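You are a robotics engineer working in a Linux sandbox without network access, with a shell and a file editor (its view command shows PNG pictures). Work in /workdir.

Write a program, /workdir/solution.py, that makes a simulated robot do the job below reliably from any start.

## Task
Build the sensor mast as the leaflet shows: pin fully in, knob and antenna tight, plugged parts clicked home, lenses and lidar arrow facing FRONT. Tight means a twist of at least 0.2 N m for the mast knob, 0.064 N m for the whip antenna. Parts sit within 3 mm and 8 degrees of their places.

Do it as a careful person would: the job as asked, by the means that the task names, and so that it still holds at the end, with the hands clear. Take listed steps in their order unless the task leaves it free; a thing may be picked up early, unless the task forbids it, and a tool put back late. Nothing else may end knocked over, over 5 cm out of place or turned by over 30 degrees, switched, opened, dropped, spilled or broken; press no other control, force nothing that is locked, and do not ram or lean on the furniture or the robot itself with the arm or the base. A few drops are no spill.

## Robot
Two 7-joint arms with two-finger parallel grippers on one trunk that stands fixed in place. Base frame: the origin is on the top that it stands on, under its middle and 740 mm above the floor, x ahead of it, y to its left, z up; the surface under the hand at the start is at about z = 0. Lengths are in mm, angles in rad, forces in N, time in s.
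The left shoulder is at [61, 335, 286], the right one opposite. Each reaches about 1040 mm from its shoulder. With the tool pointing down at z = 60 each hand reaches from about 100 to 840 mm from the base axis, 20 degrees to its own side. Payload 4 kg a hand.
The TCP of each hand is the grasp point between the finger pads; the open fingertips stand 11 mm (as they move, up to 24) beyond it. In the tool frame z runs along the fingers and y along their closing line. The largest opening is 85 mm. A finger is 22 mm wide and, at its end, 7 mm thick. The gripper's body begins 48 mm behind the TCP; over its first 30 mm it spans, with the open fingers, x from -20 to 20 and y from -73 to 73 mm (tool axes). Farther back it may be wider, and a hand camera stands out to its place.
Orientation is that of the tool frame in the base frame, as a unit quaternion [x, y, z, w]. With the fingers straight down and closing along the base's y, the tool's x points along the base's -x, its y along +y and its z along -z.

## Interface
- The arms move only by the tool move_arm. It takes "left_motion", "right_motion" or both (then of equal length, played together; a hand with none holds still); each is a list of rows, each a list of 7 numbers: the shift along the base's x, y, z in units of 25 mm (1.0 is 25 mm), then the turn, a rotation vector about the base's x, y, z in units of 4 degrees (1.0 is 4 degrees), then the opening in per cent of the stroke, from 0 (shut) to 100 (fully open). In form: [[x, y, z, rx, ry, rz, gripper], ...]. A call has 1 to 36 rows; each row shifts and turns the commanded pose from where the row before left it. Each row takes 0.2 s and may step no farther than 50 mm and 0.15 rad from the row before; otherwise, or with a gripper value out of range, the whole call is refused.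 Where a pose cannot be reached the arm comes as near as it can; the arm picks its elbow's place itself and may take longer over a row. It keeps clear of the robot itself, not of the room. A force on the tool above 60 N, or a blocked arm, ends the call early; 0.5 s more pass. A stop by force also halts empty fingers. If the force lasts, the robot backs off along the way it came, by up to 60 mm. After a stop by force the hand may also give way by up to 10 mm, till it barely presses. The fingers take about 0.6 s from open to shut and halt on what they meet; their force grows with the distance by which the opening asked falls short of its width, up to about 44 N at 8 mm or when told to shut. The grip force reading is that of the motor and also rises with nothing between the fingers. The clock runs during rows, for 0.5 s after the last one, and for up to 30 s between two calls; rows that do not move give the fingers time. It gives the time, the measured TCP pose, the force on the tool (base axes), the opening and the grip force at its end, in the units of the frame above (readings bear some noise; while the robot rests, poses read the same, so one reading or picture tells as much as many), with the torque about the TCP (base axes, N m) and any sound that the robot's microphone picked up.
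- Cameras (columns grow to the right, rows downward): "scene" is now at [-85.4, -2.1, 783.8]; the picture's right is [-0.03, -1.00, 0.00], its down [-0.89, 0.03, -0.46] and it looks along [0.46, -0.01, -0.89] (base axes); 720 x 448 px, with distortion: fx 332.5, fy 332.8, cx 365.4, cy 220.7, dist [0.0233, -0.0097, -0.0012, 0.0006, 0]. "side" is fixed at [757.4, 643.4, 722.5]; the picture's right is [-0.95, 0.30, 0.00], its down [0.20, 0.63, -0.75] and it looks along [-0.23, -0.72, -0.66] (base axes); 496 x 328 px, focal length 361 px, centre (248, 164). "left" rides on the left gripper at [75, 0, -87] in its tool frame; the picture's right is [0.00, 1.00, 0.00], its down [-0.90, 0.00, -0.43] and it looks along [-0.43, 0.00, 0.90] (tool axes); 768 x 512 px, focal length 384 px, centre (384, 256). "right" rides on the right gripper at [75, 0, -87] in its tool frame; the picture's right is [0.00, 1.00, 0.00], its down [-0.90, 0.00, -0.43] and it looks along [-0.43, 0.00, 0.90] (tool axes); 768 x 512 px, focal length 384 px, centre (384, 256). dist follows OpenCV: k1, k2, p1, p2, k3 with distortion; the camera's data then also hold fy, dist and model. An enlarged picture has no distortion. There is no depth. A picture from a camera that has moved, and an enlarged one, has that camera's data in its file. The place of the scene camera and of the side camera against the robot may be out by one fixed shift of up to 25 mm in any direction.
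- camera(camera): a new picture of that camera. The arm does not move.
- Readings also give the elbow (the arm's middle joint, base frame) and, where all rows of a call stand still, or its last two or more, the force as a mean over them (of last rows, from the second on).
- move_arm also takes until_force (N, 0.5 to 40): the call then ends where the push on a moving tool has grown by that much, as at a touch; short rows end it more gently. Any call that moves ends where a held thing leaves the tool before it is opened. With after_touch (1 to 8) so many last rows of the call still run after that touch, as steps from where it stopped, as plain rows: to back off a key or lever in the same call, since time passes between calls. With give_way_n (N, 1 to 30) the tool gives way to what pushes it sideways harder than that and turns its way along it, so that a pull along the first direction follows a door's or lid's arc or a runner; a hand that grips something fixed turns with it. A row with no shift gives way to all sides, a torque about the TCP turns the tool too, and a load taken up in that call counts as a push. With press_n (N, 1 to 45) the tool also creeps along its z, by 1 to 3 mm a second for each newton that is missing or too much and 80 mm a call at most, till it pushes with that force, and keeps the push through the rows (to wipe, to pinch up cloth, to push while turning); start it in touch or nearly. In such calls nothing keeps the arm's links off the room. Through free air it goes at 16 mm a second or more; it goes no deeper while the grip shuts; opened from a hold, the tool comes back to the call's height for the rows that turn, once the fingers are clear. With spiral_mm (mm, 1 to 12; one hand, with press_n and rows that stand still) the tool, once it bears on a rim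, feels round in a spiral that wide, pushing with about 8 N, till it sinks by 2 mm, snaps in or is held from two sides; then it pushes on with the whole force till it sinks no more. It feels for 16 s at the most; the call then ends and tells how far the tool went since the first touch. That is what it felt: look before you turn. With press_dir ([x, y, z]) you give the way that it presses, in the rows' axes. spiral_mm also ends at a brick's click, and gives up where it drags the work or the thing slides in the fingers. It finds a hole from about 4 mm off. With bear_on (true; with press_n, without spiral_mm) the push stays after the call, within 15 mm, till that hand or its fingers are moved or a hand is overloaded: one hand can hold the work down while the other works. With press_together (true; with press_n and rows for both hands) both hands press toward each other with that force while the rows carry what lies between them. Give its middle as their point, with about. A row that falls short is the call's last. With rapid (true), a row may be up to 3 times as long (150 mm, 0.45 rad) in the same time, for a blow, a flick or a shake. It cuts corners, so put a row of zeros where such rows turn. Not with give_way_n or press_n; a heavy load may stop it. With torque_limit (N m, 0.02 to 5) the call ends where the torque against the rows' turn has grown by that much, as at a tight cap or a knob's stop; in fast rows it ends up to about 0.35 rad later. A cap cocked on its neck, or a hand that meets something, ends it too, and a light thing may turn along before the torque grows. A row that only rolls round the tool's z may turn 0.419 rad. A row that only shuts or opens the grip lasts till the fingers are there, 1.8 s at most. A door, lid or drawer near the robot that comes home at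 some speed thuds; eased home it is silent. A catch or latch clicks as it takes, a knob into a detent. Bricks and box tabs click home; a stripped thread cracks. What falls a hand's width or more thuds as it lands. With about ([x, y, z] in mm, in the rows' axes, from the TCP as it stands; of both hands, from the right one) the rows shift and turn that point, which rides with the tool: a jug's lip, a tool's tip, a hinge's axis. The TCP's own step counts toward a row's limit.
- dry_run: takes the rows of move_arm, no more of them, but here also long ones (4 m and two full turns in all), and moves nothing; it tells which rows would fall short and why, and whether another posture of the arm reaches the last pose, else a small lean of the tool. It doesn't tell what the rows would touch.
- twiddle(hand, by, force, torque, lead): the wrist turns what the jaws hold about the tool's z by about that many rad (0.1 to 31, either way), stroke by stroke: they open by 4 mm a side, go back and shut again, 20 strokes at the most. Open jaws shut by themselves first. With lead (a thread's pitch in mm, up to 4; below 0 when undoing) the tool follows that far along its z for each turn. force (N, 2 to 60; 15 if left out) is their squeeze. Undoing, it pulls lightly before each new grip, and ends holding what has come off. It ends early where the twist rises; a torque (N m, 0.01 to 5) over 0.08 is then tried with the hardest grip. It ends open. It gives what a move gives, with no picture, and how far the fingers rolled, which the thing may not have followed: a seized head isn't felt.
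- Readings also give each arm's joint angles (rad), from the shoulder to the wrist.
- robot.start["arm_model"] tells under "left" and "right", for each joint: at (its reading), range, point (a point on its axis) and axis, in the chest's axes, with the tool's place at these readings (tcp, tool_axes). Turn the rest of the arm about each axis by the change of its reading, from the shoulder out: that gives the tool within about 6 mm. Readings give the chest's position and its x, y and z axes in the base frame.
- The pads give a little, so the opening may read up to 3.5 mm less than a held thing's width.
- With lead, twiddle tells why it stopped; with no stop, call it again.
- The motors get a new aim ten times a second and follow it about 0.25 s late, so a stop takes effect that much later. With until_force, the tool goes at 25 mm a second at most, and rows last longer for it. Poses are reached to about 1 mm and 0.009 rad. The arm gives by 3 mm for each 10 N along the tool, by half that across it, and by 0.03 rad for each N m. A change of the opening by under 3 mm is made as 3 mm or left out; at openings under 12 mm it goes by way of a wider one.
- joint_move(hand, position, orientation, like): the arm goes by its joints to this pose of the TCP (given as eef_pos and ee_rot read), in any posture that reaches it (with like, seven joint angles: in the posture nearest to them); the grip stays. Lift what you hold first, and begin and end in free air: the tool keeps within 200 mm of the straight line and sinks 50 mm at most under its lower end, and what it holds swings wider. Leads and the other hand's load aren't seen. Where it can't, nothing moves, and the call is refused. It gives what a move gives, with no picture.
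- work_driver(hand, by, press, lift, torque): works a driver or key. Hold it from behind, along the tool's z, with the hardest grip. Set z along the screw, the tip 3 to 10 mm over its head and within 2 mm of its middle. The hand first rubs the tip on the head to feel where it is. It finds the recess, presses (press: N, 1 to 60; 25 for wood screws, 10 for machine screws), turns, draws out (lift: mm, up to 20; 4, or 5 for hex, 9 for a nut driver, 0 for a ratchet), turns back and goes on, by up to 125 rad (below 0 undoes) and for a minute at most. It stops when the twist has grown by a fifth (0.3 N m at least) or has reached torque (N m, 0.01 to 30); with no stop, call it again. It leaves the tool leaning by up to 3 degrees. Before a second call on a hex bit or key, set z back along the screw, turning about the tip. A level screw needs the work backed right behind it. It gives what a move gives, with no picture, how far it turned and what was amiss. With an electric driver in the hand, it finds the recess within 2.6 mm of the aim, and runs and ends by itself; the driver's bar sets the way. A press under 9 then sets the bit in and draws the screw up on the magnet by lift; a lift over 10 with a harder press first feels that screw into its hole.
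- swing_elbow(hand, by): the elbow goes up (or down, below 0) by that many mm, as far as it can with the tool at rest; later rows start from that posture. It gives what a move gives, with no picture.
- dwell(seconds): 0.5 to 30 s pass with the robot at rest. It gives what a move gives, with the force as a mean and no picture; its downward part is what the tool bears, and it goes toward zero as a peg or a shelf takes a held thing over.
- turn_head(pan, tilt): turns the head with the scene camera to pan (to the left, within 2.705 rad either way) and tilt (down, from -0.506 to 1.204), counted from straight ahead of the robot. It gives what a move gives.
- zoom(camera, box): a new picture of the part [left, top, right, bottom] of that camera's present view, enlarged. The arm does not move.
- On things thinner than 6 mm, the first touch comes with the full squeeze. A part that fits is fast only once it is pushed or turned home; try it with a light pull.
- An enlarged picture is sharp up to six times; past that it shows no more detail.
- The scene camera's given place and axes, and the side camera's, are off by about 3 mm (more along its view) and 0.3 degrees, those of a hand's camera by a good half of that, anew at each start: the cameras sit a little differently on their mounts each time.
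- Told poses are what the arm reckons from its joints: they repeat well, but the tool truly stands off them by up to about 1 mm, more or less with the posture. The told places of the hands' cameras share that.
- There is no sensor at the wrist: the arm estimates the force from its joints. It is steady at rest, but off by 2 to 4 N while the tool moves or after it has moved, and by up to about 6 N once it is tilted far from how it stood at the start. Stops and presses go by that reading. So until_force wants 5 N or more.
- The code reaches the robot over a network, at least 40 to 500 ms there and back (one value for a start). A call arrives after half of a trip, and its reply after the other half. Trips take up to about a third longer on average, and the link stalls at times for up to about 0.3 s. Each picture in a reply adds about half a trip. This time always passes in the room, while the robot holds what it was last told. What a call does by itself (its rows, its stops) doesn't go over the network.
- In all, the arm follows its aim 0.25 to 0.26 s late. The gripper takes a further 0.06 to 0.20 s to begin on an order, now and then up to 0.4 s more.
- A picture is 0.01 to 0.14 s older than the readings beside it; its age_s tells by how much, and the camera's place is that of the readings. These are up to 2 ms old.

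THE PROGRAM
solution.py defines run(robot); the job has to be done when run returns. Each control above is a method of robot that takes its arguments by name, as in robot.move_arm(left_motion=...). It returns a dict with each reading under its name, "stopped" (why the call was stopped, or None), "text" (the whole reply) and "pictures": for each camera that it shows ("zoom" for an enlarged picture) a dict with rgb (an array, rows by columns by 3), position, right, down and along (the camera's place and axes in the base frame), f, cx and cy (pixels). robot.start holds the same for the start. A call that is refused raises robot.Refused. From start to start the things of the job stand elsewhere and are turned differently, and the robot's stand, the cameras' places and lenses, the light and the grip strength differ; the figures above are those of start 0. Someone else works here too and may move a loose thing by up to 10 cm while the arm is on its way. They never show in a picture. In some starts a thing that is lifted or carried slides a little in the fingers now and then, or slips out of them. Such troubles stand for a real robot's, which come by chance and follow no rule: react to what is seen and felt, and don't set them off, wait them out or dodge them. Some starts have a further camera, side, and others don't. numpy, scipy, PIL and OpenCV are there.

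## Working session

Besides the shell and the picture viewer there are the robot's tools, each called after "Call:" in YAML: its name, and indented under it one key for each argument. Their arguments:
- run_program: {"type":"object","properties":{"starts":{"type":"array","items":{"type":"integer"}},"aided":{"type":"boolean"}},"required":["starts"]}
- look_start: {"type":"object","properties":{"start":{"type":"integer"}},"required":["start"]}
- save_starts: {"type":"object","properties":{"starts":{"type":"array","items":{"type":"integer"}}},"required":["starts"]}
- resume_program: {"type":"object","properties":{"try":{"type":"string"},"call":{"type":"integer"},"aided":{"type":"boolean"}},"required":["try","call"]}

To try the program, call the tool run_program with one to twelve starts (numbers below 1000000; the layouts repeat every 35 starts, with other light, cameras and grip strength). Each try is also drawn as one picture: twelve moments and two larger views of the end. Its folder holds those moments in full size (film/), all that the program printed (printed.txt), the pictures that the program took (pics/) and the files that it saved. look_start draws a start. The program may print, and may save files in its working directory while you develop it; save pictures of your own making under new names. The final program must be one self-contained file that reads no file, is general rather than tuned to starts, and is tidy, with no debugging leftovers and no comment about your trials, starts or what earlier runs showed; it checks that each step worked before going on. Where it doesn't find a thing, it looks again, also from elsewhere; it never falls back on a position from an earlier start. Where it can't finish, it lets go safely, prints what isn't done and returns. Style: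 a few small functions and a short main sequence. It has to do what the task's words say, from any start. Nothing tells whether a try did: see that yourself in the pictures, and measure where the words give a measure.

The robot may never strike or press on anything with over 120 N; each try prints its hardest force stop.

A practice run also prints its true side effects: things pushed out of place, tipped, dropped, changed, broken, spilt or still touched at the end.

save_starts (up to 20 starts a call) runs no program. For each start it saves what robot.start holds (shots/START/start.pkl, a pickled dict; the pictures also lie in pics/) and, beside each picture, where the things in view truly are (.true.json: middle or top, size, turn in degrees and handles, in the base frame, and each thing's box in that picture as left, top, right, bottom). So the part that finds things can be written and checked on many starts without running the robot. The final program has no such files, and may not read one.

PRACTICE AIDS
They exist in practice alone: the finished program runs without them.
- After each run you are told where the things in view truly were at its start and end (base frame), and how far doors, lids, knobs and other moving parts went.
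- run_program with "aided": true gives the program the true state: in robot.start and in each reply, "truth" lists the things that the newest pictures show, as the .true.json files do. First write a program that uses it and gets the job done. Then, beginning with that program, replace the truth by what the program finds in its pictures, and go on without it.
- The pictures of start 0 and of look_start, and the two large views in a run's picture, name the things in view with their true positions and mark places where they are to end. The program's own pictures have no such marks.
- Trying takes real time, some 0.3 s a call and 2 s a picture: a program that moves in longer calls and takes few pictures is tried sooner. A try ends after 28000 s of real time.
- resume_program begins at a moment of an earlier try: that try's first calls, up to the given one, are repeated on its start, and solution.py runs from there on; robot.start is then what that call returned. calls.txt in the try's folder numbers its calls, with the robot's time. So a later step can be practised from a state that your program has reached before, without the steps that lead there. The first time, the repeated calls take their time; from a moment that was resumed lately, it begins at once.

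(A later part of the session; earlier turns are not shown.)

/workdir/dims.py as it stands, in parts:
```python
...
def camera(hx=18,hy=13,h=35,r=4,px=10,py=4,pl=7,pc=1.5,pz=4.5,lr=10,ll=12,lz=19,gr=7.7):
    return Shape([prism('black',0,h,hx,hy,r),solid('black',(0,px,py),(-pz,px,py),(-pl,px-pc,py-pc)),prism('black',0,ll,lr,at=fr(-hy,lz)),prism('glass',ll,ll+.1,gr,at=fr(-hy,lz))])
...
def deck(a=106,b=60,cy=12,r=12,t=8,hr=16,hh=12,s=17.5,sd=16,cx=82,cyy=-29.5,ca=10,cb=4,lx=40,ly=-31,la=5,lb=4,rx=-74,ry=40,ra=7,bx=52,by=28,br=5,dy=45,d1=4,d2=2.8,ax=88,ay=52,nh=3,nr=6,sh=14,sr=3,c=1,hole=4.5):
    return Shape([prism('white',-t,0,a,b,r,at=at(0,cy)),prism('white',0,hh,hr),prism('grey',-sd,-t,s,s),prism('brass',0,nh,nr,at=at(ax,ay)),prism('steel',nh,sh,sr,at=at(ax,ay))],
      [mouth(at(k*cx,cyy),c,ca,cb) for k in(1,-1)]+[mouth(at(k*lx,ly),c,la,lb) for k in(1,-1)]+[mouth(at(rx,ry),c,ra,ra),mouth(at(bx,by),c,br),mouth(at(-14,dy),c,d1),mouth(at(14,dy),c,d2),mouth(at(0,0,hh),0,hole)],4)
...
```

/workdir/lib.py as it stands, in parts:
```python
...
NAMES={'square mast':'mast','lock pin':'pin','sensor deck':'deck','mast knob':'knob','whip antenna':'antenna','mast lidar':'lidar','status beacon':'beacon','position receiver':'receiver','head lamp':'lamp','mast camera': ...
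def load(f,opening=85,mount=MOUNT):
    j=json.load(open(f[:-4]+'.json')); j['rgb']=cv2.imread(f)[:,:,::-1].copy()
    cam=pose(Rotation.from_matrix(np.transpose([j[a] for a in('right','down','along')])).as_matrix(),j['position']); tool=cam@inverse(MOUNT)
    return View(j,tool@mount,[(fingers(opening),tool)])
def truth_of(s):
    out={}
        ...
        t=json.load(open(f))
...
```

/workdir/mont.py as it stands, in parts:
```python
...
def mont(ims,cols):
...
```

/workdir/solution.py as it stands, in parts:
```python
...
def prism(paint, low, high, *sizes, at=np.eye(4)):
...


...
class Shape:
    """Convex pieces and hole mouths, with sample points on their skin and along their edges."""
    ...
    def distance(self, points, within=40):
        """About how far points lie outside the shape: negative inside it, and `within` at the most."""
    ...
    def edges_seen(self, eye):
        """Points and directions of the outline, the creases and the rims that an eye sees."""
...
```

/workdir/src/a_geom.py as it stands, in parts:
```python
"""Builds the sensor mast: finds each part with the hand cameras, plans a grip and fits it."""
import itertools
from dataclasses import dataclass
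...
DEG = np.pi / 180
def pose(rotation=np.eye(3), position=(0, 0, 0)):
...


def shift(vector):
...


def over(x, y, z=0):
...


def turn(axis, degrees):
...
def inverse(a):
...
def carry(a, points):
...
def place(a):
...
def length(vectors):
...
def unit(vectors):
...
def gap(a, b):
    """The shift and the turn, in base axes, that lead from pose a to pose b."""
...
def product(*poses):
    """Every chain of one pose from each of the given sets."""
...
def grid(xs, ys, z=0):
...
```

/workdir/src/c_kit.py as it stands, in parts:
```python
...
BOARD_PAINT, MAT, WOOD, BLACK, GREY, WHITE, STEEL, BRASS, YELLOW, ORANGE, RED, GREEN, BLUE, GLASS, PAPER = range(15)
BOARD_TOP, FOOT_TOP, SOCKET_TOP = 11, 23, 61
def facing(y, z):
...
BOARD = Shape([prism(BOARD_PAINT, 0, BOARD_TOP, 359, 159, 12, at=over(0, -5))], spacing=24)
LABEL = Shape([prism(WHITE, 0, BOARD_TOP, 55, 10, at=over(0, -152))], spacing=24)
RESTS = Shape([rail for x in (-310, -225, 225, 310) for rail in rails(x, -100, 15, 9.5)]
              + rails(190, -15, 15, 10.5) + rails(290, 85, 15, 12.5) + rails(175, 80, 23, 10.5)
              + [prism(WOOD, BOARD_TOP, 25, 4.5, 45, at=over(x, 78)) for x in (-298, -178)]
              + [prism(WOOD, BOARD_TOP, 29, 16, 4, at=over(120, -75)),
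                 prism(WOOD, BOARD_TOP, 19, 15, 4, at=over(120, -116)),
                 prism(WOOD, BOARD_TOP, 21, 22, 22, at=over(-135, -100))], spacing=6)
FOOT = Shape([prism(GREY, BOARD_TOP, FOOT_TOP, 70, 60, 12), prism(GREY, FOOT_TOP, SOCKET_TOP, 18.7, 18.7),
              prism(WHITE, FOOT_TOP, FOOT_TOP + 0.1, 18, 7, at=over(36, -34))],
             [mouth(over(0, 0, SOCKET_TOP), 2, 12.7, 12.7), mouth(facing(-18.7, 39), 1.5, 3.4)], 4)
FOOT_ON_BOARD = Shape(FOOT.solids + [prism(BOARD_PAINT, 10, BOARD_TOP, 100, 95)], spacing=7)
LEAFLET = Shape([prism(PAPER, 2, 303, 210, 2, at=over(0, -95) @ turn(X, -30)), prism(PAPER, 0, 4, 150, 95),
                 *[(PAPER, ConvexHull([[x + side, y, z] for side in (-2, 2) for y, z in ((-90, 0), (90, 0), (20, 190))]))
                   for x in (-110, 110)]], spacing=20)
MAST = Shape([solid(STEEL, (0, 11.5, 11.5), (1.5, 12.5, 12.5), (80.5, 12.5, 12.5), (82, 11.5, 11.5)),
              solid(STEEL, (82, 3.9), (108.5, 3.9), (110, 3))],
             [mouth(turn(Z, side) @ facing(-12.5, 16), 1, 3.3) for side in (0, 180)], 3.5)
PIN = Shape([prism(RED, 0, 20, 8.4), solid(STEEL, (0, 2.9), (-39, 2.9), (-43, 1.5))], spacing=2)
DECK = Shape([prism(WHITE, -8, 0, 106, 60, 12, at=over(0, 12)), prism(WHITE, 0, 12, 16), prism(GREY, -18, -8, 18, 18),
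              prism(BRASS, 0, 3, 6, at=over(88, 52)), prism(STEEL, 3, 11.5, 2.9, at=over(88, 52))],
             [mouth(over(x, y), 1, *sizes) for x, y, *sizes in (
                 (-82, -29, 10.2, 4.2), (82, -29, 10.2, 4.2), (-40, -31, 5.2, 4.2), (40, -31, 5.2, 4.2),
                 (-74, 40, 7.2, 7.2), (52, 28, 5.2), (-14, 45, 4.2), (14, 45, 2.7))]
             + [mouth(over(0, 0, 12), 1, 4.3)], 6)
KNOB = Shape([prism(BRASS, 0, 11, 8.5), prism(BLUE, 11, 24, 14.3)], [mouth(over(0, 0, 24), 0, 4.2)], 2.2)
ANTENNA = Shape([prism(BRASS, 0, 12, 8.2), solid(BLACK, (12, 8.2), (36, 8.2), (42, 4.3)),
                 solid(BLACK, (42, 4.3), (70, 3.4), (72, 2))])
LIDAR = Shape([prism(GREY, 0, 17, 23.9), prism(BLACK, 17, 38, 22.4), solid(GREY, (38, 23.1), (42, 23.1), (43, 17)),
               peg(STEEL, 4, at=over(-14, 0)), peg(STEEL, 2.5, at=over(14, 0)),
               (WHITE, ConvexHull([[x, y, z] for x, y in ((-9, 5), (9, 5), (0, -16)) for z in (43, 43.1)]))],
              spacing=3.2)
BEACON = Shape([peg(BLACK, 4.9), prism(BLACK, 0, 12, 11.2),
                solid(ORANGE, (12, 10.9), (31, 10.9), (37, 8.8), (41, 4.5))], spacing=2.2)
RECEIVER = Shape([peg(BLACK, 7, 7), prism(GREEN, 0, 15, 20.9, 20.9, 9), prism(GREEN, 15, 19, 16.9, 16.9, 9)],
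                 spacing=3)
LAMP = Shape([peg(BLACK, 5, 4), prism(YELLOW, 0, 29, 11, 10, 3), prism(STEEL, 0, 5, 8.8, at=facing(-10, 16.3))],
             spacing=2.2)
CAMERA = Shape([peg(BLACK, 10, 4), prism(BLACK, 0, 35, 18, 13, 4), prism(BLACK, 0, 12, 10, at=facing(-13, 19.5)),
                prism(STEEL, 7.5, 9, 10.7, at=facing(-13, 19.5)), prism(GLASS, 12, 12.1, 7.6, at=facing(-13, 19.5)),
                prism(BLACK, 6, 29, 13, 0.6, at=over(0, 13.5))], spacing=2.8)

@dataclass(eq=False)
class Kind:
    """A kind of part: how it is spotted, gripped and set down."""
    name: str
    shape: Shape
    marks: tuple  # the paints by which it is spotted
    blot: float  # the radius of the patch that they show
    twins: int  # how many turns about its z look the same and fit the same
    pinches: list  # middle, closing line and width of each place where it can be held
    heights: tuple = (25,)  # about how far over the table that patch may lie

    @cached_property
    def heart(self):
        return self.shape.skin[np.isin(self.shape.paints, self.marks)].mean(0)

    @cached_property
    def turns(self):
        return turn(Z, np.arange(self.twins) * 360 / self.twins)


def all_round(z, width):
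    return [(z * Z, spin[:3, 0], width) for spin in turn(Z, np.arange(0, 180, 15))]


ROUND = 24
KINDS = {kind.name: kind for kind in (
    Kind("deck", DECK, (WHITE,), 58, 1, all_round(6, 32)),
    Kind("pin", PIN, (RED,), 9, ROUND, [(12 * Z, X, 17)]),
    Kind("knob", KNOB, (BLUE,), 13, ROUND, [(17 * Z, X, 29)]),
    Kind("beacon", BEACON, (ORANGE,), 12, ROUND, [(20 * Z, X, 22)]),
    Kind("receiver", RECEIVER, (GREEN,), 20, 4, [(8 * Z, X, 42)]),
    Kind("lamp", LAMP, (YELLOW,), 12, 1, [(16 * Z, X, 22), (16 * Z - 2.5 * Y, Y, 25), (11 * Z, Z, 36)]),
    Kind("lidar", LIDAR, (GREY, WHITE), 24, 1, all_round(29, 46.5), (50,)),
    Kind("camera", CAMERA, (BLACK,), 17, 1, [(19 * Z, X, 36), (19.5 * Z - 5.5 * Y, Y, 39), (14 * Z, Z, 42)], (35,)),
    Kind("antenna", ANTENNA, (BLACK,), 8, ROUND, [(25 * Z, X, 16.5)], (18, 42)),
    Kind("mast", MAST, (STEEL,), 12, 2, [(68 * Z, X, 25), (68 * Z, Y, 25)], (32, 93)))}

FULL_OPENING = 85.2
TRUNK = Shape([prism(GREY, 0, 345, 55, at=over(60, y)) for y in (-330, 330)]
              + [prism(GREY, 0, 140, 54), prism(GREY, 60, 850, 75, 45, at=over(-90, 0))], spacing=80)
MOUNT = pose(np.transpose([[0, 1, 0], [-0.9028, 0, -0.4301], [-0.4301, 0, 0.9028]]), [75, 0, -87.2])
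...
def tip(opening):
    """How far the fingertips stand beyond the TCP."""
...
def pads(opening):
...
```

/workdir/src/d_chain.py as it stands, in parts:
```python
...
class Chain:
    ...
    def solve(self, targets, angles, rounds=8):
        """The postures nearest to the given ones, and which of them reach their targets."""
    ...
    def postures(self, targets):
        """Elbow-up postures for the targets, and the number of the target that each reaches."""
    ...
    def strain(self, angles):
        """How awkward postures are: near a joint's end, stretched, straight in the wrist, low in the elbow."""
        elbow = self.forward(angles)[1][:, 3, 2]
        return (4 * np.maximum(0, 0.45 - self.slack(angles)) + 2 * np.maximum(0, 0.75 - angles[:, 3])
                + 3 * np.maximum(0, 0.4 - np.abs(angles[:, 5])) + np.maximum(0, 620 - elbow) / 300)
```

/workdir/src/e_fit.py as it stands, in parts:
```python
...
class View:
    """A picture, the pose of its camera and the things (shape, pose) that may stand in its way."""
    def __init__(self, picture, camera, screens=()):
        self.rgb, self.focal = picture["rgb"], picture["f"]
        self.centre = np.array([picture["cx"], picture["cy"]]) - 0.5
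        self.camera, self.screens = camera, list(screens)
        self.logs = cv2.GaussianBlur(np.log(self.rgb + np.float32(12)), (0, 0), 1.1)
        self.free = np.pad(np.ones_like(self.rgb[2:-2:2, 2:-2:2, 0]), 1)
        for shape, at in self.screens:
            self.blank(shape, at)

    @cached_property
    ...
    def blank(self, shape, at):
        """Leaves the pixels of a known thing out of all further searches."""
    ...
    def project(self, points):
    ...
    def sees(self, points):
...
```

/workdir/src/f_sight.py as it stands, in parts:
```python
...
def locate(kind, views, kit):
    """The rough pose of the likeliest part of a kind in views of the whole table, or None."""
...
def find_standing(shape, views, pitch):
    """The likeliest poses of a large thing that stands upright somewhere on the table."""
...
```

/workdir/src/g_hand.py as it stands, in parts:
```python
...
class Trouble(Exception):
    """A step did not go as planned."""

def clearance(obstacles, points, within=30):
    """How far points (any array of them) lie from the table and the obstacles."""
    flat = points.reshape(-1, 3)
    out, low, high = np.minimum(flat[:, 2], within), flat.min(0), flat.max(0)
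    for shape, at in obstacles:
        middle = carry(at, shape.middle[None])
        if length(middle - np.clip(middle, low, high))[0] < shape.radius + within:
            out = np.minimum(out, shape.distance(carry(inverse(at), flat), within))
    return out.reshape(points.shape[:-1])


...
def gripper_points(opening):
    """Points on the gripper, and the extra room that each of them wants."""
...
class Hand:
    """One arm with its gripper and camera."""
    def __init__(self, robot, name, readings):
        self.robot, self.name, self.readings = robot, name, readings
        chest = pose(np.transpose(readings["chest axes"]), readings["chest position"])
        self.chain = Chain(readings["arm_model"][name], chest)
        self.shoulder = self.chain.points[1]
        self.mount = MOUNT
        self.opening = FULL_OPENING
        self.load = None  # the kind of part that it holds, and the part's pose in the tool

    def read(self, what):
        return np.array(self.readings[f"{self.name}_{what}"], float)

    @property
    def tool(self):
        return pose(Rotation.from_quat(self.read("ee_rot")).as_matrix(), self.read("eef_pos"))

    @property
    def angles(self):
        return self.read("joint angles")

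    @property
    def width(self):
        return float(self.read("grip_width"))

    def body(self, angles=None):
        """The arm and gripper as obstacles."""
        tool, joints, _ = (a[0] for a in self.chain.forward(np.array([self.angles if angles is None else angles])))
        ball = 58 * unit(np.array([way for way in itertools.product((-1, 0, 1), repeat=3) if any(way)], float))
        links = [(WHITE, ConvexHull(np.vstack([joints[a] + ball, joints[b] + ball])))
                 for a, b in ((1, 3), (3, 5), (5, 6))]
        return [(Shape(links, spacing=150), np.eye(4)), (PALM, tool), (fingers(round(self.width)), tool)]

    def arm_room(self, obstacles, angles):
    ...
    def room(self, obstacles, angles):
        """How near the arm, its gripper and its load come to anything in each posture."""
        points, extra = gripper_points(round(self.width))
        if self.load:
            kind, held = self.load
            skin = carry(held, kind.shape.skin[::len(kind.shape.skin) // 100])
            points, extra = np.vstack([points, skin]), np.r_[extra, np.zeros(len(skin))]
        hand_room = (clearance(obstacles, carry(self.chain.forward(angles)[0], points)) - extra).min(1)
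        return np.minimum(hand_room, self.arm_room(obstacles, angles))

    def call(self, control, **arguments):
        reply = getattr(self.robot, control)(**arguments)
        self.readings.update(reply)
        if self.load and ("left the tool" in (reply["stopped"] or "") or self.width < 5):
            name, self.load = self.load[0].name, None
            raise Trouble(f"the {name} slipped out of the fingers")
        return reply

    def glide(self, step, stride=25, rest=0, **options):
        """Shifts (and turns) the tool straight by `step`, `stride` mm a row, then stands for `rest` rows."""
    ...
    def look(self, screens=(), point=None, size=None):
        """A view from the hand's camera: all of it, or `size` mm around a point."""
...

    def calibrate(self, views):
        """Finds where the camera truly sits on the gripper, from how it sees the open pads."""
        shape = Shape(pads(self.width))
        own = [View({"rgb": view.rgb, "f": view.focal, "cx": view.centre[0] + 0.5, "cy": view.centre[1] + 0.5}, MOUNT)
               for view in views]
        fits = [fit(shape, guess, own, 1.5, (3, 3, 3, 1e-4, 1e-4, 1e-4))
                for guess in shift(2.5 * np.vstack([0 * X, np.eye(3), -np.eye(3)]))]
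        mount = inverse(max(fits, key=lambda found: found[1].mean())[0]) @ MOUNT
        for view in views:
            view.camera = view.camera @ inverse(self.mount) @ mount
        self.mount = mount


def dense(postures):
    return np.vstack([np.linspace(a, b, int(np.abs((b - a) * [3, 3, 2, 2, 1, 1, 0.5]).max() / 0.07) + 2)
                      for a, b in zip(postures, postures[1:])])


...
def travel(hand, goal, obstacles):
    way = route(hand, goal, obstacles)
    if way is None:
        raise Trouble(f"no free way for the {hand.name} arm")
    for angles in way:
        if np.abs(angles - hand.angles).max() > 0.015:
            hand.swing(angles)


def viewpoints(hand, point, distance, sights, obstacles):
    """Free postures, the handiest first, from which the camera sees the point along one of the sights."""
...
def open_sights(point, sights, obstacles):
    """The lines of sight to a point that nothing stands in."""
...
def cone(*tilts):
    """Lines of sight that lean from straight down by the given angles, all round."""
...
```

```bash
cd /workdir && python3 - <<'E'
s=open('src/c_kit.py').read()
a=s.index('@dataclass(eq=False)\nclass Kind'); b=s.index('FULL_OPENING')
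s=s[:a]+'''@dataclass(eq=False)
class Kind:
    """A kind of part: how it is spotted, gripped, set down and fitted."""
    name: str
    shape: Shape
    marks: tuple  # the paints by which it is spotted
    blot: float  # the radius of the patch that they show
    twins: int  # how many turns about its z look the same and fit the same
    pinches: list  # middle, closing line and width of each place where it can be held
    soles: tuple  # the sides on which it may be set down
    heights: tuple = (25,)  # about how far over the table its patch may lie
    depth: float = 7  # how far it goes into its seat
    pitch: float = 0  # of its thread
    torque: float = 0  # with which it is tightened

    @cached_property
    def heart(self):
        return self.shape.skin[np.isin(self.shape.paints, self.marks)].mean(0)

    @cached_property
    def turns(self):
        return turn(Z, np.arange(self.twins) * 360 / self.twins)


def all_round(z, width):
    return [(z * Z, spin[:3, 0], width) for spin in turn(Z, np.arange(0, 180, 15))]


ROUND = 24
KINDS = {kind.name: kind for kind in (
    Kind("deck", DECK, (WHITE,), 58, 1, all_round(6, 32), (-Z,), depth=38),
    Kind("pin", PIN, (RED,), 9, ROUND, [(14 * Z, X, 17)], (Y,), depth=43),
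    Kind("knob", KNOB, (BLUE,), 13, ROUND, [(17 * Z, X, 29)], (-Z, Y), depth=8, pitch=1.25, torque=0.3),
    Kind("beacon", BEACON, (ORANGE,), 12, ROUND, [(20 * Z, X, 22)], (Y,)),
    Kind("receiver", RECEIVER, (GREEN,), 20, 4, [(8 * Z, X, 42)], (-Z, Y)),
    Kind("lamp", LAMP, (YELLOW,), 12, 1, [(17 * Z, X, 22), (17 * Z - 2.5 * Y, Y, 25), (11 * Z, Z, 36)], (Y, X, -X)),
    Kind("lidar", LIDAR, (GREY, WHITE), 24, 1, all_round(17, 48), (-Z, Y), heights=(50,)),
    Kind("camera", CAMERA, (BLACK,), 17, 1, [(19 * Z, X, 36), (19.5 * Z - 5.5 * Y, Y, 39), (14 * Z, Z, 42)],
         (-Z, Y, X, -X), heights=(35,)),
    Kind("antenna", ANTENNA, (BLACK,), 8, ROUND, [(25 * Z, X, 16.5)], (-Z,), (18, 42), 8.5, pitch=1, torque=0.1),
    Kind("mast", MAST, (STEEL,), 12, 2, [(68 * Z, X, 25), (68 * Z, Y, 25)], (-Z, X, Y), (32, 93), depth=38))}

DECK_SEAT = over(0, 0, FOOT_TOP + 90)
# The leaflet's steps in their order: the part, what takes it, and its seat there.
STEPS = [("mast", "foot", over(0, 0, FOOT_TOP)), ("pin", "foot", facing(-18.7, 39)), ("deck", "foot", DECK_SEAT),
         ("knob", "deck", over(0, 0, 12)), ("antenna", "deck", over(88, 52, 3)), ("lidar", "deck", over(0, 45)),
         ("beacon", "deck", over(52, 28)), ("receiver", "deck", over(-74, 40)),
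         ("lamp", "deck", over(-40, -31)), ("lamp", "deck", over(40, -31)),
         ("camera", "deck", over(-82, -29)), ("camera", "deck", over(82, -29))]

'''+s[b:]
open('src/c_kit.py','w').write(s)
s=open('src/g_hand.py').read()
s=s.replace("self.load = None  # the kind of part that it holds, and the part's pose in the tool","self.load = None  # the part that it holds\n        self.held = None  # that part's pose in the tool")
s=s.replace('''            kind, held = self.load
            skin = carry(held, kind.shape.skin[::len(kind.shape.skin) // 100])
''','''            skin = carry(self.held, self.load.kind.shape.rough.skin)
''')
s=s.replace('''            name, self.load = self.load[0].name, None
            raise Trouble(f"the {name} slipped out of the fingers")''','''            self.load.at, self.load = None, None
            raise Trouble("it slipped out of the fingers")''')
open('src/g_hand.py','w').write(s)
E
cat > src/h_bench.py <<'E'
# ------------------------------------------------------------------ what lies where

@dataclass(eq=False)
class Part:
    kind: Kind
    at: np.ndarray = None  # None while its place is not known
    fitted: bool = False

    @property
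    def middle(self):
        return place(self.at @ shift(self.kind.shape.middle))


class Bench:
    """The two hands, and all that they have seen of the table."""

    UNSEEN = [(Shape([prism(MAT, 0, 280, 1500, 1500)], spacing=900), np.eye(4))]

    def __init__(self, robot):
        readings = dict(robot.start)
        self.hands = [Hand(robot, name, readings) for name in ("right", "left")]
        self.parts = [Part(kind) for kind in KINDS.values() for name, _, _ in STEPS if name == kind.name]
        self.kit = None
        self.fixed = [(TRUNK, np.eye(4))]
        self.ground = []

    def loose(self, name=None):
        return [part for part in self.parts if not part.fitted and name in (None, part.kind.name)]

    def host(self, name):
        """The shape and the pose of the foot or the deck."""
        return (FOOT, self.kit) if name == "foot" else (DECK, self.parts[0].at)

    def things(self, but=None):
        loads = [hand.load for hand in self.hands]
        return self.fixed + [(part.kind.shape, part.at) for part in self.parts
                             if part.at is not None and part not in (but, *loads)]

    def other(self, hand):
        return self.hands[hand is self.hands[0]]

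    def obstacles(self, but=None):
        return self.things(but) + self.ground

    def nearest_hands(self, point):
        return sorted(self.hands, key=lambda hand: abs(length((point - hand.shoulder)[:2]) - 430) + 90 * hand.parked)

    def go(self, hand, goal, more=()):
        """Takes a hand to a posture, with the other one out of its way."""
        other = self.other(hand)
        if not other.parked:
            travel(other, other.rest, self.obstacles() + hand.body() + list(more))
        travel(hand, goal, self.obstacles() + other.body() + list(more))

    def face(self, hands, point, distance, sights, more=()):
        """Turns the camera of the first hand that can do so on the point, and gives that hand."""
        for hand in hands:
            obstacles = self.obstacles() + self.other(hand).body(self.other(hand).rest) + list(more)
            for goal in itertools.islice(viewpoints(hand, point, distance, sights, obstacles), 4):
                with contextlib.suppress(NoWay):
                    self.go(hand, goal, more)
                    return hand
        raise Trouble("no hand can look there")

    def overviews(self, points, tilts=(0, 15)):
        """Views from high up of those points that a hand can face."""
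        views = []
        for point in sorted(points, key=lambda point: self.nearest_hands(point)[0].parked):
            with contextlib.suppress(Trouble):
                hand = self.face(self.nearest_hands(point), point, 530, cone(*tilts), self.UNSEEN)
                views.append(hand.look(self.fixed + self.other(hand).body()))
        return views


def find_kit(bench):
    """Finds the foot with its FRONT, and the leaflet; gives the views that it took."""
    views = []
    for places in (grid([480], [-230, 230]), grid([300, 650], [-330, 0, 330])):
        views += bench.overviews(places.reshape(-1, 3))
        rough = find_standing(FOOT_ON_BOARD, views, 30)[0] @ turn(Z, [0, 90, 180, 270])
        kit, match = best_fit(FOOT, rough, views, reach=4, doubt=ON_TABLE)
        if match > 0.5:
            break
    else:
        raise Trouble("the mast foot is not to be seen")
    bench.kit = fit(BOARD, level(kit), views, 4, ON_TABLE)[0]
    views += bench.overviews(carry(bench.kit, SURVEYS[0]))
    leaflet = best_fit(LEAFLET, find_standing(LEAFLET, views, 60)[:2], views, reach=8, doubt=ON_TABLE)[0]
    bench.fixed.append((LEAFLET, leaflet))
    return views


SURVEYS = [np.array([[330, -20, 0], [110, 60, 0], [-110, 60, 0], [-330, -20, 0.0]]),
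           grid([400, 0, -400], [-120, 140]).reshape(-1, 3)]
ON_TABLE = (9, 9, 0.01, 1e-5, 1e-5, 0.1)


def level(at):
    return over(*place(at)[:2]) @ turn(Z, np.arctan2(at[1, 0], at[0, 0]) / DEG)


def take_stock(bench, views):
    """Finds roughly where each loose part lies."""
    for part in bench.loose():
        part.at = None
    for view in views:
        view.reset([(FOOT, bench.kit), (LABEL, bench.kit)] + bench.things())
    for part in bench.loose():
        part.at = locate(part.kind, views, bench.kit)
        for view in views if part.at is not None else ():
            view.blank(part.kind.shape, part.at)


def survey(bench, thorough=False):
    """Looks the table over anew, and from further places while a part is missing."""
    views = []
    for places in SURVEYS:
        views += bench.overviews(carry(bench.kit, places))
        take_stock(bench, views)
        if not thorough and all(part.at is not None for part in bench.parts):
            break


def close_views(bench, point, size, screens):
    """Two enlarged views of a point from different sides."""
    hands, sights, views = bench.nearest_hands(point), open_sights(point, cone(0, 22, 34), screens), []
    for _ in range(2):
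        hand = bench.face(hands, point, 220 + size / 2.5, sights)
        views.append(hand.look(screens, point, size))
        sights = sights[sights @ unit(point - place(views[0].camera)) < np.cos(30 * DEG)]
        hands = [hand, bench.other(hand)]
    return views


def measure_foot(bench):
    views = close_views(bench, place(bench.kit) + 35 * Z, 190, bench.things())
    bench.kit = fit(FOOT, bench.kit, views, 3, (5, 5, 3, 1e-5, 1e-5, 0.02))[0]
    bench.fixed.append((FOOT, bench.kit))
    bench.ground = [(BOARD, level(bench.kit)), (RESTS, level(bench.kit))]


def inspect(bench, part):
    """Finds the exact pose of a loose part; where it is not as last seen, the table is searched again."""
    for search_round in range(3):
        if search_round:
            survey(bench, thorough=search_round > 1)
        if part.at is not None:
            views = close_views(bench, part.middle, 2 * part.kind.shape.radius + 55, bench.things(part))
            at, match = recognise(part.kind, part.at, views)
            if match > GOOD_MATCH:
                part.at = at
                return
    raise Trouble("it is not to be found")


GOOD_MATCH = 0.4


E
cat > src/i_plan.py <<'E'
# ------------------------------------------------------------------ choosing grips

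BITES = {12: 0, 8: 0.15, 5: 0.4, 3: 1.2}  # how far the tips reach past a pinch's middle, and the cost of that
PLAY, BACK_OFF, LIFT, HOVER = 11, 55, 45, 22


@dataclass
class Move:
    """How one hand takes a part and where it brings it."""
    cost: float
    hand: Hand = None
    twin: np.ndarray = None  # the turn of the part onto itself that the grip is meant for
    grip: np.ndarray = None  # the tool's pose in the part
    width: float = 0
    approach: np.ndarray = None  # the posture from which the hand closes in
    target: np.ndarray = None  # the part's pose at the end
    arrival: np.ndarray = None  # the posture that holds the part clear of its target
    aside: bool = False  # whether the part is only set down, for another grip


@lru_cache
def grips(kind):
    """All tool poses that hold a part, in its frame, with their widths and costs."""
    tools, widths, costs = [], [], []
    for (middle, line, width), side in itertools.product(kind.pinches, (1, -1)):
        ahead = X if line @ Z else -Z
        start = pose(np.c_[np.cross(side * line, ahead), side * line, ahead], middle)
        some = product(start, turn(Y, np.arange(0, 360, 10)), shift(np.outer(list(BITES) - tip(width), Z)))
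        points = carry(some, gripper_points(round(width))[0])
        fouls = kind.shape.distance(points.reshape(-1, 3), 1).reshape(len(some), -1).min(1) < -0.8
        tools, widths = tools + list(some), widths + [width] * len(some)
        costs += list(np.where(fouls, np.inf, np.resize(list(BITES.values()), len(some))))
    return np.array(tools), np.array(widths), np.array(costs)


def tightness(tools, widths, way_out, obstacles):
    """The cost of the room that the gripper has at each tool pose, as it comes and as it leaves."""
    room = np.full(len(tools), 30.0)
    for width in np.unique(widths):
        for play, back, out in ((0, 0, 0), (PLAY, 0, 0), (PLAY, 20, 0), (PLAY, BACK_OFF, 0), (0, 0, 0.4), (0, 0, 1)):
            some = np.flatnonzero((widths == width) & (room > 0.8))
            points, extra = gripper_points(round(width + play))
            for batch in np.array_split(some, len(some) // 1500 + 1) if len(some) else ():
                there = carry(shift(out * way_out) @ tools[batch] @ shift(-back * Z), points)
                room[batch] = np.minimum(room[batch], (clearance(obstacles, there, 14) - extra).min(1))
    return np.where(room > 0.8, 2.5 * np.exp(-np.abs(room) / 1.4), np.inf)


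def reach(hand, tools, way_out, obstacles):
    """For each tool pose the cost of its best posture, and that posture backed off and on the way out."""
    costs, stops = np.full(len(tools), np.inf), np.zeros((len(tools), 2, 7))
    angles, which = hand.chain.postures(tools) if len(tools) else ([], [])
    if len(angles):
        cost, others = hand.chain.strain(angles), []
        good = hand.arm_room(obstacles, angles) > 12
        for there in (tools[which] @ shift(-BACK_OFF * Z), shift(way_out) @ tools[which]):
            other, reached = hand.chain.solve(there, angles, 5)
            good &= reached & (hand.arm_room(obstacles, other) > 12)
            cost, others = np.maximum(cost, hand.chain.strain(other)), others + [other]
        order = np.flatnonzero(good)[np.argsort(-cost[good])]
        costs[which[order]], stops[which[order]] = cost[order], np.stack(others, 1)[order]
    return costs, stops


class Station:
    """The costs and postures, by hand, of each grip on a part at each of some poses."""

    def __init__(self, bench, part, poses, holds, way_out=LIFT * Z, lean=0.4):
        self.poses, (self.grips, self.widths, costs) = poses, holds
        tools, obstacles = product(poses, self.grips), bench.obstacles(part)
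        tilt = np.arccos(np.clip(-tools[:, 2, 2], -1, 1)) / DEG
        costs = np.where(tilt < 76, np.tile(costs, len(poses)) + lean * (tilt / 45) ** 2, np.inf)
        some = np.isfinite(costs)
        costs[some] += tightness(tools[some], np.tile(self.widths, len(poses))[some], way_out, obstacles)
        some = np.flatnonzero(np.isfinite(costs))
        _, first, spread = np.unique(some // min(len(BITES), len(self.grips)), return_index=True, return_inverse=True)
        self.costs, self.stops = {}, {}
        for hand in bench.hands:
            other = bench.other(hand)
            strains, stops = reach(hand, tools[some[first]], way_out, obstacles + other.body(other.rest))
            self.costs[hand], self.stops[hand] = costs.copy(), np.zeros((len(costs), 2, 7))
            self.costs[hand][some] += strains[spread]
            self.stops[hand][some] = stops[spread]
            self.costs[hand].shape, self.stops[hand].shape = (len(poses), -1), (len(poses), -1, 2, 7)


def best_move(part, start, end, onward=0):
    """The cheapest move between two stations; `onward` is what each pose at the end will cost later."""
    best = Move(np.inf)
    for hand in start.costs:
        first, last = start.costs[hand], end.costs[hand] + np.reshape(onward, (-1, 1))
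        for grip in np.argsort(first.min(0) + last.min(0))[:40]:
            approach, arrival = start.stops[hand][:, grip, 0, None], end.stops[hand][:, grip, 1]
            costs = (first[:, grip, None] + last[:, grip] + 0.3 * hand.parked
                     + 0.1 * np.abs(approach - hand.angles).max(2) + 0.2 * np.abs(approach - arrival).max(2))
            a, b = np.unravel_index(np.argmin(costs), costs.shape)
            if costs[a, b] < best.cost:
                best = Move(costs[a, b], hand, part.kind.turns[a], start.grips[grip], start.widths[grip],
                            approach[a, 0], end.poses[b], arrival[b])
    return best


def free_rests(bench, part):
    """Poses in which the part can be set down on bare board."""
    points = carry(level(bench.kit), grid(np.arange(-300, 301, 10), np.arange(-115, 106, 10), 19).reshape(-1, 3))
    room = np.min([clearance(bench.things(part) + bench.ground[1:], points + up * Z, 70, False)
                   for up in (0, 45, 90)], 0) - length(points - place(bench.kit)) / 15
    first = points[np.argmax(room)]
    second = points[np.argmax(room - 100 * (length(points - first) < 140))]
    shape = part.kind.shape
    lies = [over(0, 0, BOARD_TOP - 19 + np.max((shape.corners - shape.middle) @ sole))
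            @ pose(Rotation.align_vectors([-Z], [sole])[0].as_matrix()) for sole in part.kind.soles]
    return product(shift([first, second]), turn(Z, np.arange(0, 360, 45)), np.array(lies), shift(-shape.middle))


def plan(bench, part, seats):
    """The best move of a part to one of the seats, or to a rest from which it can be gripped better."""
    kind = part.kind
    tools, widths, costs = grips(kind)
    start = Station(bench, part, part.at @ kind.turns, (tools, widths, costs))
    straight = np.where((tools[:, 2, 2] < -0.999) | (kind.pitch == 0), costs, np.inf)
    end = Station(bench, part, product(seats, kind.turns), (tools, widths, straight),
                  seats[0, :3, 2] * (kind.depth + HOVER), lean=0.8)
    direct = best_move(part, start, end)
    if direct.cost < 5.5:
        return direct
    useful = np.isfinite(np.vstack([*start.costs.values(), *end.costs.values()])).any(0)
    turns = kind.turns[::max(kind.twins // 4, 1)]
    rests = Station(bench, part, product(free_rests(bench, part), turns), (tools, widths, np.where(useful, costs, np.inf)))
    onward = np.min([(rests.costs[hand] + end.costs[hand].min(0)).reshape(-1, len(turns) * len(tools)).min(1)
                     for hand in bench.hands], 0)
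    detour = best_move(part, start, rests, np.repeat(np.minimum(onward, 12), len(turns)) + 1.5)
    detour.aside = True
    return min(direct, detour, key=lambda move: move.cost)


E
cat > src/j_job.py <<'E'
# ------------------------------------------------------------------ handling the parts

def pick(bench, part, move):
    """Takes the part, after a last look at it."""
    hand, shape = move.hand, part.kind.shape
    hand.grip(move.width + PLAY)
    bench.go(hand, move.approach)
    view = hand.look(bench.things(part), part.middle, 2 * shape.radius + 30)
    at, matches = fit(shape, part.at, [view], 2, (1.5, 1.5, 0.5, 0.01, 0.01, 0.02))
    if matches.mean() < 0.75 * GOOD_MATCH:
        raise Trouble("it no longer lies where it was")
    part.at = at @ move.twin
    hand.glide(gap(hand.tool, part.at @ move.grip @ shift(-35 * Z)))
    hand.glide(gap(hand.tool, part.at @ move.grip), 5, until_force=14)
    if length(gap(hand.tool, part.at @ move.grip)[:3]) > 3:
        raise Trouble("the fingers met something on their way to it")
    hand.grip(0)
    if abs(hand.width + 0.5 - move.width) > 3:
        raise Trouble("the fingers did not close on it as planned")
    hand.load, hand.held = part, inverse(move.grip)
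    hand.glide(LIFT * Z, 12)


def sight_load(hand, view):
    """Finds how the load sits between the pads; it can only have slid or swung along them."""
    shape, tool = hand.load.kind.shape, hand.tool
    slides = product(shift(np.array([0 * X, 4 * X, -4 * X, 5 * Z, 10 * Z])), turn(Y, [0, -12, 12]))
    for some in (slides[:1], slides):
        at, match = best_fit(shape, tool @ some @ hand.held, [view], reach=1.5, axes=tool[:3, :3],
                             doubt=(2, 0.5, 2, 0.01, 0.08, 0.03))
        if match > 1.25 * GOOD_MATCH:
            break
    if match < 0.75 * GOOD_MATCH:
        raise Trouble("it does not sit in the fingers as it should")
    hand.held = inverse(tool) @ at


def line_up(bench, hand, host, target):
    """Sees the load and its seat in one picture, and brings it to just outside the seat."""
    kind, (shape, host_at) = hand.load.kind, bench.host(host)
    screens = [thing for thing in bench.things() if thing[0] is not shape]
    middle = place(hand.tool @ hand.held @ shift(kind.shape.middle))
    sight_load(hand, hand.look(screens, middle, 2 * kind.shape.radius + 25))
    view = hand.look(screens + [(kind.shape, hand.tool @ hand.held)])
    seen = fit(shape, host_at, [view], 1.5, (1.2, 1.2, 0.7, 0.003, 0.003, 0.01))[0]
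    target = seen @ inverse(host_at) @ target
    for height in (6, 3):
        hand.glide(gap(hand.tool, target @ shift((kind.depth + height) * Z) @ inverse(hand.held)), 8)
    return target


def short_of(hand, target):
    """How far the load still is from home."""
    return place(inverse(target) @ hand.tool @ hand.held)[2]


def press(hand, way, force, rows=6, **options):
    return hand.glide(0 * Z, rest=rows, press_n=force, press_dir=way.tolist(), **options)


def push_home(hand, target):
    kind, inward = hand.load.kind, -target[:3, 2]
    for _ in range(3):
        hand.glide(inward * (short_of(hand, target) + 4), 3, until_force=12)
        if short_of(hand, target) < 3.5:
            break
        press(hand, inward, 20, spiral_mm=4)
    else:
        raise Trouble("it does not enter its seat")
    press(hand, inward, 45, 8)


def screw_on(hand, target):
    kind, part = hand.load.kind, hand.load
    hand.glide(-target[:3, 2] * 8, 2, until_force=7)
    hand.load = None
    for _ in range(4):
        reply = hand.call("twiddle", hand=hand.name, by=30, torque=kind.torque, lead=kind.pitch)
        if reply["stopped"]:
            break
    part.at = target


def let_go(hand):
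    if hand.load:
        hand.load.at, hand.load = hand.tool @ hand.held, None
    hand.grip(hand.width + PLAY)
    hand.glide(-BACK_OFF * hand.tool[:3, 2], 14)


def set_down(bench, hand, move):
    bench.go(hand, move.arrival)
    middle = place(hand.tool @ hand.held @ shift(hand.load.kind.shape.middle))
    sight_load(hand, hand.look((), middle, 2 * hand.load.kind.shape.radius + 25))
    hand.glide(gap(hand.tool, shift(8 * Z) @ move.target @ inverse(hand.held)), 12)
    hand.glide(-12 * Z, 1.5, until_force=7)
    let_go(hand)


def check_seated(bench, hand, part, host, target):
    shape, host_at = bench.host(host)
    view = hand.look([thing for thing in bench.things(part) if thing[0] is not shape] + [(part.kind.shape, target)])
    seen = fit(shape, host_at, [view], 1.5, (1.2, 1.2, 0.7, 0.003, 0.003, 0.01))[0]
    target = seen @ inverse(host_at) @ target
    view = hand.look(bench.things(part), place(target @ shift(part.kind.shape.middle)), 2 * part.kind.shape.radius + 25)
    at, match = best_fit(part.kind.shape, target @ shift(np.outer([0, 3, 6], Z)), [view], reach=1, axes=target[:3, :3],
                         doubt=(0.2, 0.2, 3, 0.01, 0.01, 0.03))
    print("seated", part.kind.name, (gap(np.eye(4), inverse(target) @ at) / [1, 1, 1, DEG, DEG, DEG]).round(1), round(match, 2))
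    part.at = host_at @ inverse(seen) @ at


def install(bench, name, host, seats):
    """Fits one part of a kind into one of the seats, and gives that seat's number."""
    for _ in range(3):
        part = bench.loose(name)[0]
        inspect(bench, part)
        move = plan(bench, part, bench.host(host)[1] @ seats)
        if move.hand is None:
            raise Trouble("there is no room to grip it")
        hand = move.hand
        pick(bench, part, move)
        if move.aside:
            set_down(bench, hand, move)
            continue
        bench.go(hand, move.arrival)
        target = line_up(bench, hand, host, move.target)
        (screw_on if part.kind.pitch else push_home)(hand, target)
        let_go(hand)
        check_seated(bench, hand, part, host, move.target)
        part.fitted = True
        return np.argmin(length(place(bench.host(host)[1] @ seats) - place(target)))
    raise Trouble("no grip leads to its seat")


def run(robot):
    bench = Bench(robot)
    for hand in bench.hands:
        hand.glide((400 - hand.tool[2, 3]) * Z, 40)
        hand.calibrate()
    take_stock(bench, find_kit(bench))
    measure_foot(bench)
    steps = list(STEPS)
    while steps:
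        name, host, _ = steps[0]
        seats = np.array([seat for other, _, seat in steps if other == name])
        steps.pop(install(bench, name, host, seats))
    for hand in bench.hands:
        bench.go(hand, hand.rest)
E
python3 - <<'E'
s=open('/workdir/src/g_hand.py').read()
s=s.replace('''def clearance(obstacles, points, within=30):''','''class NoWay(Trouble):
    """An arm has no free way to its goal."""


def clearance(obstacles, points, within=30, table=True):''').replace("np.minimum(flat[:, 2], within), flat.min(0)","np.minimum(flat[:, 2] + (0 if table else np.inf), within), flat.min(0)")
s=s.replace('raise Trouble(f"no free way','raise NoWay(f"no free way')
s=s.replace('''        self.mount = MOUNT
''','''        self.mount = MOUNT
        aside = over(380, np.sign(self.shoulder[1]) * 570, 430) @ turn(Z, np.arange(0, 360, 30)) @ turn(Y, 180)
        rests = self.chain.postures(aside)[0]
        self.rest = rests[np.argmin(self.chain.strain(rests) + 0.2 * np.abs(rests[:, [2, 4, 6]]).sum(1))]
''')
s=s.replace('''    def body(self''','''    @property
    def parked(self):
        return np.abs(self.angles - self.rest).max() < 0.15

    def body(self''')
a=s.index('    def calibrate'); b=s.index('def dense')
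s=s[:a]+'''    def calibrate(self):
        """Finds where the camera truly sits on the gripper, from how it sees the open pads."""
        pictures = (self.robot.start["pictures"], self.robot.camera(camera=self.name)["pictures"])
        shape, views = Shape(pads(self.width)), [View(some[self.name], MOUNT) for some in pictures]
        fits = [fit(shape, guess, views, 1.5, (3, 3, 3, 1e-4, 1e-4, 1e-4))
                for guess in shift(2.5 * np.vstack([0 * X, np.eye(3), -np.eye(3)]))]
        self.mount = inverse(max(fits, key=lambda found: found[1].mean())[0]) @ MOUNT


'''+s[b:]
open('/workdir/src/g_hand.py','w').write(s)
s=open('/workdir/src/e_fit.py').read()
s=s.replace('''        self.free = np.pad(np.ones_like(self.rgb[2:-2:2, 2:-2:2, 0]), 1)
        for shape, at in self.screens:
            self.blank(shape, at)
''','''        self.reset()

    def reset(self, known=()):
        """Frees every second pixel for searches, but for those of the screens and of known things."""
        self.free = np.pad(np.ones_like(self.rgb[2:-2:2, 2:-2:2, 0]), 1)
        for shape, at in [*self.screens, *known]:
            self.blank(shape, at)
''')
open('/workdir/src/e_fit.py','w').write(s)
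s=open('/workdir/src/a_geom.py').read()
s=s.replace("import itertools","import contextlib\nimport itertools")
open('/workdir/src/a_geom.py','w').write(s)
s=open('/workdir/src/d_chain.py').read()
s=s.replace("+ np.maximum(0, 620 - elbow) / 300)","+ 0.3 * (angles[:, 5] < 0)\n                + np.maximum(0, 620 - elbow) / 300)")
open('/workdir/src/d_chain.py','w').write(s)
E
cat > dev_wrap.py <<'E'


# ---- DEV WRAPPER (not in final)
import pickle as _pk, time as _tm, traceback as _tb, builtins as _bi, zlib as _zl, os as _os
_run=run; _LOG=[]; _IMS=[]; _B=[None]
_NAMES={'square mast':'mast','lock pin':'pin','sensor deck':'deck','mast knob':'knob','whip antenna':'antenna','mast lidar':'lidar','status beacon':'beacon','position receiver':'receiver','head lamp':'lamp','mast camera':'camera'}
def _f(a,n=1): return '['+' '.join(f'{x:.{n}f}' for x in np.ravel(a))+']'
def _log(*a): _LOG.append(' '.join(map(str,a)))
def print(*a): _log('PRINT',*a)
class _Rec:
    def __init__(s,r): s.r=r; s.start=r.start; s.Refused=r.Refused; s.calls=[]; s.n=0
    def __getattr__(s,name):
        def call(**k):
            s.n+=1
            try: rep=getattr(s.r,name)(**k)
            except s.r.Refused as e: s.calls.append((name,k,str(e))); _log(f'#{s.n} {name} REFUSED',e); raise
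            s.calls.append((name,k,{**rep,'pictures':{c:{**p,'rgb':cv2.imencode('.png',p['rgb'])[1]} for c,p in (rep.get('pictures') or {}).items()}} if not hasattr(s.r,'replay') else None))
            h=k.get('hand') or ('left' if 'left_motion' in k else 'right' if 'right_motion' in k else None)
            if h:
                rows=np.array(k.get(h+'_motion',[[0]*7])); o={a:(b if not isinstance(b,list) else _f(b)) for a,b in k.items() if a not in('hand','position','orientation','like',h+'_motion')}
                ex={a:b for a,b in rep.items() if a not in s.start and a!='truth'}
                _log(f"  #{s.n} t{rep['time']:.0f} {h[0]} {name[:5]}",_f(rows[:,:3].sum(0)*25) if name=='move_arm' else '',o or '','p',_f(rep[h+'_eef_pos']),'F',_f(rep[h+'_ft_force'],0),'w',rep[h+'_grip_width'],(rep['stopped'] or '')[:150],ex or '')
            return rep
        return call
def _draw(shape,at,v,t,size=220):
    im=(255*(v.rgb[:,:,::-1]/255)**.7).astype('u1').copy()
    p,_=shape.edges_seen(place(inverse(at)@v.camera)); p=carry(at,p); px=v.project(p[v.sees(p)]) if len(p) else []
    if len(px)<3: px=np.array([[0,0],[768,512.]])
    c=(px.min(0)+px.max(0))/2; r=(px.max(0)-px.min(0)).max()*.62; k=size/2/r
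    im=cv2.warpAffine(cv2.GaussianBlur(im,(0,0),max(.1,.4/k)),np.array([[k,0,size/2-k*c[0]],[0,k,size/2-k*c[1]]]),(size,size))
    for x,y in (px-c)*k+size/2: cv2.circle(im,(int(round(x)),int(round(y))),0,(255,0,255),-1)
    cv2.putText(im,t,(3,12),0,.4,(0,0,0),3); cv2.putText(im,t,(3,12),0,.4,(0,255,255),1); _IMS.append(im)
import sys as _sys
def _name(shape): return next((k for k,v in globals().items() if v is shape),'?').lower()
def _wrapfit(f):
    def g(shape,at,views,*a,**k):
        out=f(shape,at,views,*a,**k); who=_sys._getframe(1).f_code.co_name
        if who not in('best_fit','<listcomp>','recognise','calibrate'):
            sh=getattr(shape,'shape',shape); a0=np.array(at).reshape(-1,4,4)[0]; m=np.mean(out[1]); d=gap(a0,out[0]); R=k.get('axes',np.eye(3))
            _log(f'   fit{len(_IMS)} {who} {_name(sh)} m{m:.2f} n{np.size(out[1])} d',_f(d[:3]@R),_f(d[3:]@R/DEG),'mid',_f(place(out[0]@shift(sh.middle))),'tilt',_f(np.arccos(np.clip(out[0][2,2],-1,1))/DEG,0))
            for v in views[:2]: _draw(sh,out[0],v,f'{len(_IMS)} {who[:7]} {_name(sh)} {m:.2f}')
        return out
    return g
fit,best_fit,recognise=map(_wrapfit,(fit,best_fit,recognise))
_plan=plan
def plan(bench,part,*a,**k):
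    t=_tm.process_time(); m=_plan(bench,part,*a,**k); _B[0]=bench
    tl=lambda T:round(np.arccos(np.clip(-T[2,2],-1,1))/DEG)
    _log(f'PLAN {part.kind.name} cost {m.cost:.1f}',*((m.hand.name,'ASIDE'*m.aside,'w',m.width,'tilts',tl(part.at@m.twin@m.grip),tl(m.target@m.grip),'tip',_f(place(m.grip@shift(tip(m.width)*Z)),0)) if m.hand else ()),f'cpu {_tm.process_time()-t:.1f}'); return m
_stock=take_stock
def take_stock(bench,views):
    _stock(bench,views); _log('STOCK',len(views),*[p.kind.name+(_f(p.middle,0) if p.at is not None else ' NONE') for p in bench.loose()])
def run(robot):
    r=_Rec(robot)
    try: _run(r)
    except Exception as e: _log('CRASH',repr(e),'\n'+''.join(_tb.format_tb(e.__traceback__)[-4:]))
    open('log.txt','w').write('\n'.join(_LOG)+'\n'); _pk.dump(_IMS,open('ims.pkl','wb'))
    if not hasattr(robot,'replay'): _pk.dump((robot.start,r.calls),open('rec.pkl','wb'))
E
cat > build.sh <<'E'
#!/bin/sh
# build.sh [final]
cd /workdir; if [ "$1" = final ]; then cat src/*.py > solution.py; else cat src/*.py dev_wrap.py > solution.py; fi; python3 -c "compile(open('solution.py').read(),'s','exec')"; wc -l solution.py
E
cat > replay.py <<'E'
# replay.py RUN_DIR [own]: replays recorded replies through the current (or the run's own) code
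import sys,os,pickle,cv2,numpy as np
class Replay:
    replay=True
    class Refused(Exception): pass
    class End(BaseException): pass
    def __init__(s,d,stop=10**9): s.start,s.calls=pickle.load(open(d+'/rec.pkl','rb')); s.i=0; s.stop=min(stop,len(s.calls))
    def __getattr__(s,name):
        def call(**k):
            if s.i>=s.stop or s.calls[s.i][0]!=name: raise RuntimeError(f'replay ends at {s.i} of {len(s.calls)}: {name}')
            rep=s.calls[s.i][2]; s.i+=1
            if isinstance(rep,str): raise s.Refused(rep)
            return {**rep,'pictures':{c:{**p,'rgb':cv2.imdecode(p['rgb'],1)} for c,p in rep['pictures'].items()}}
        return call
if __name__=='__main__':
    d=os.path.abspath(sys.argv[1]); f=(d if len(sys.argv)>2 else '/workdir')+'/solution.py'; os.chdir('/workdir/v'); g={'__name__':'__main__'}; exec(compile(open(f).read(),f,'exec'),g); g['run'](Replay(d))
E
cat > im.py <<'E'
# im.py RUN 'range(..)' [cols] -> v/m.png of fit overlays
import sys,pickle,cv2,glob
from mont import mont
I=pickle.load(open((glob.glob(f'runs/{sys.argv[1]}')+['v'])[0]+'/ims.pkl','rb')); cv2.imwrite('v/m.png',mont([I[i] for i in eval(sys.argv[2]) if i<len(I)],int(sys.argv[3]) if len(sys.argv)>3 else 6))
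E
cat > t5.py <<'E'
# offline planner smoke test with truth poses
from lib import *
class R: pass
def bench_of(s):
    r=R(); r.start=pickle.load(open(f'shots/{s}/start.pkl','rb')); b=Bench(r); T=truth_of(s); get=lambda n:[t for t in T if t['name']==n][0]
    b.kit=over(*get('mast foot')['centre'][:2])@turn(Z,get('mast foot')['yaw']); b.fixed+=[(LEAFLET,over(*get('mast leaflet')['centre'][:2])@turn(Z,get('mast leaflet')['yaw'])),(FOOT,b.kit)]; b.ground=[(BOARD,b.kit),(RESTS,b.kit)]
    rng=np.random.default_rng(s)
    for t in T:
        if t['name'] in NAMES:
            p=[p for p in b.loose(NAMES[t['name']]) if p.at is None][0]; L=p.kind.shape.lies; e=abs(np.degrees(np.arccos(np.clip(L[:,2,2],-1,1)))-t['tilt'])+abs(place(L@shift(p.kind.shape.middle))[:,2]-t['centre'][2]+t['foot_top_z'][0])+rng.random(len(L))*.5
            Rm=turn(X,90) if p.kind.name=='pin' else np.eye(4) if t['tilt']<8 else turn(Z,rng.random()*360)@pose(L[np.argmin(e)][:3,:3])
            p.at=shift(t['centre'])@turn(Z,t['yaw'])@Rm@shift(-p.kind.shape.middle)
    return b
if __name__=='__main__':
  for s in eval(sys.argv[1]):
    b=bench_of(s); steps=list(STEPS); out=[]; t0=time.time(); n=0
    tl=lambda T:round(np.arccos(np.clip(-T[2,2],-1,1))/DEG)
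    while steps:
        name,host,_=steps[0]; seats=b.host(host)[1]@np.array([x for o,_,x in steps if o==name]); p=b.loose(name)[0]
        if p.at is None: out.append(name+'?'); p.at=seats[0]; p.fitted=True; steps.pop(0); continue
        m=plan(b,p,seats); n+=1
        if m.hand is None or n>3: out.append(f'{name} FAIL'); m.target=seats[0]; m.aside=False
        else: out.append(f'{name[:4]}{"*"*m.aside} {m.hand.name[0]}{m.cost:.1f} {tl(p.at@m.twin@m.grip)}/{tl(m.target@m.grip)}')
        p.at=m.target
        if not m.aside: p.fitted=True; n=0; steps.pop(np.argmin(length(place(seats)-place(p.at))))
    print(s,', '.join(out),f'{time.time()-t0:.0f}s',flush=True)
E
chmod +x build.sh; ./build.sh; OMP_NUM_THREADS=1 python3 t5.py '[0,10]'
```

```text
1397 solution.py
0 mast r0.4 0/0, pin l3.1 10/18, deck r1.2 10/10, knob r1.6 0/0, ante l0.3 0/0, lida r1.4 6/20, beac* r8.8 8/0, beac l4.5 30/60, rece l2.0 0/0, lamp l4.8 40/50, lamp FAIL, came* r4.0 4/30, came r0.4 0/0, came* l4.6 40/50, came l0.6 10/10 33s
10 mast l0.4 0/0, pin l2.3 10/10, deck l1.9 10/10, knob l1.2 0/0, ante r0.5 0/0, lida r2.0 26/10, beac l7.4 32/60, rece r2.3 10/10, lamp* l11.2 10/10, lamp l8.3 60/30, lamp* r9.6 0/0, lamp l7.1 60/30, camera FAIL, came l2.3 10/10 27s
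```

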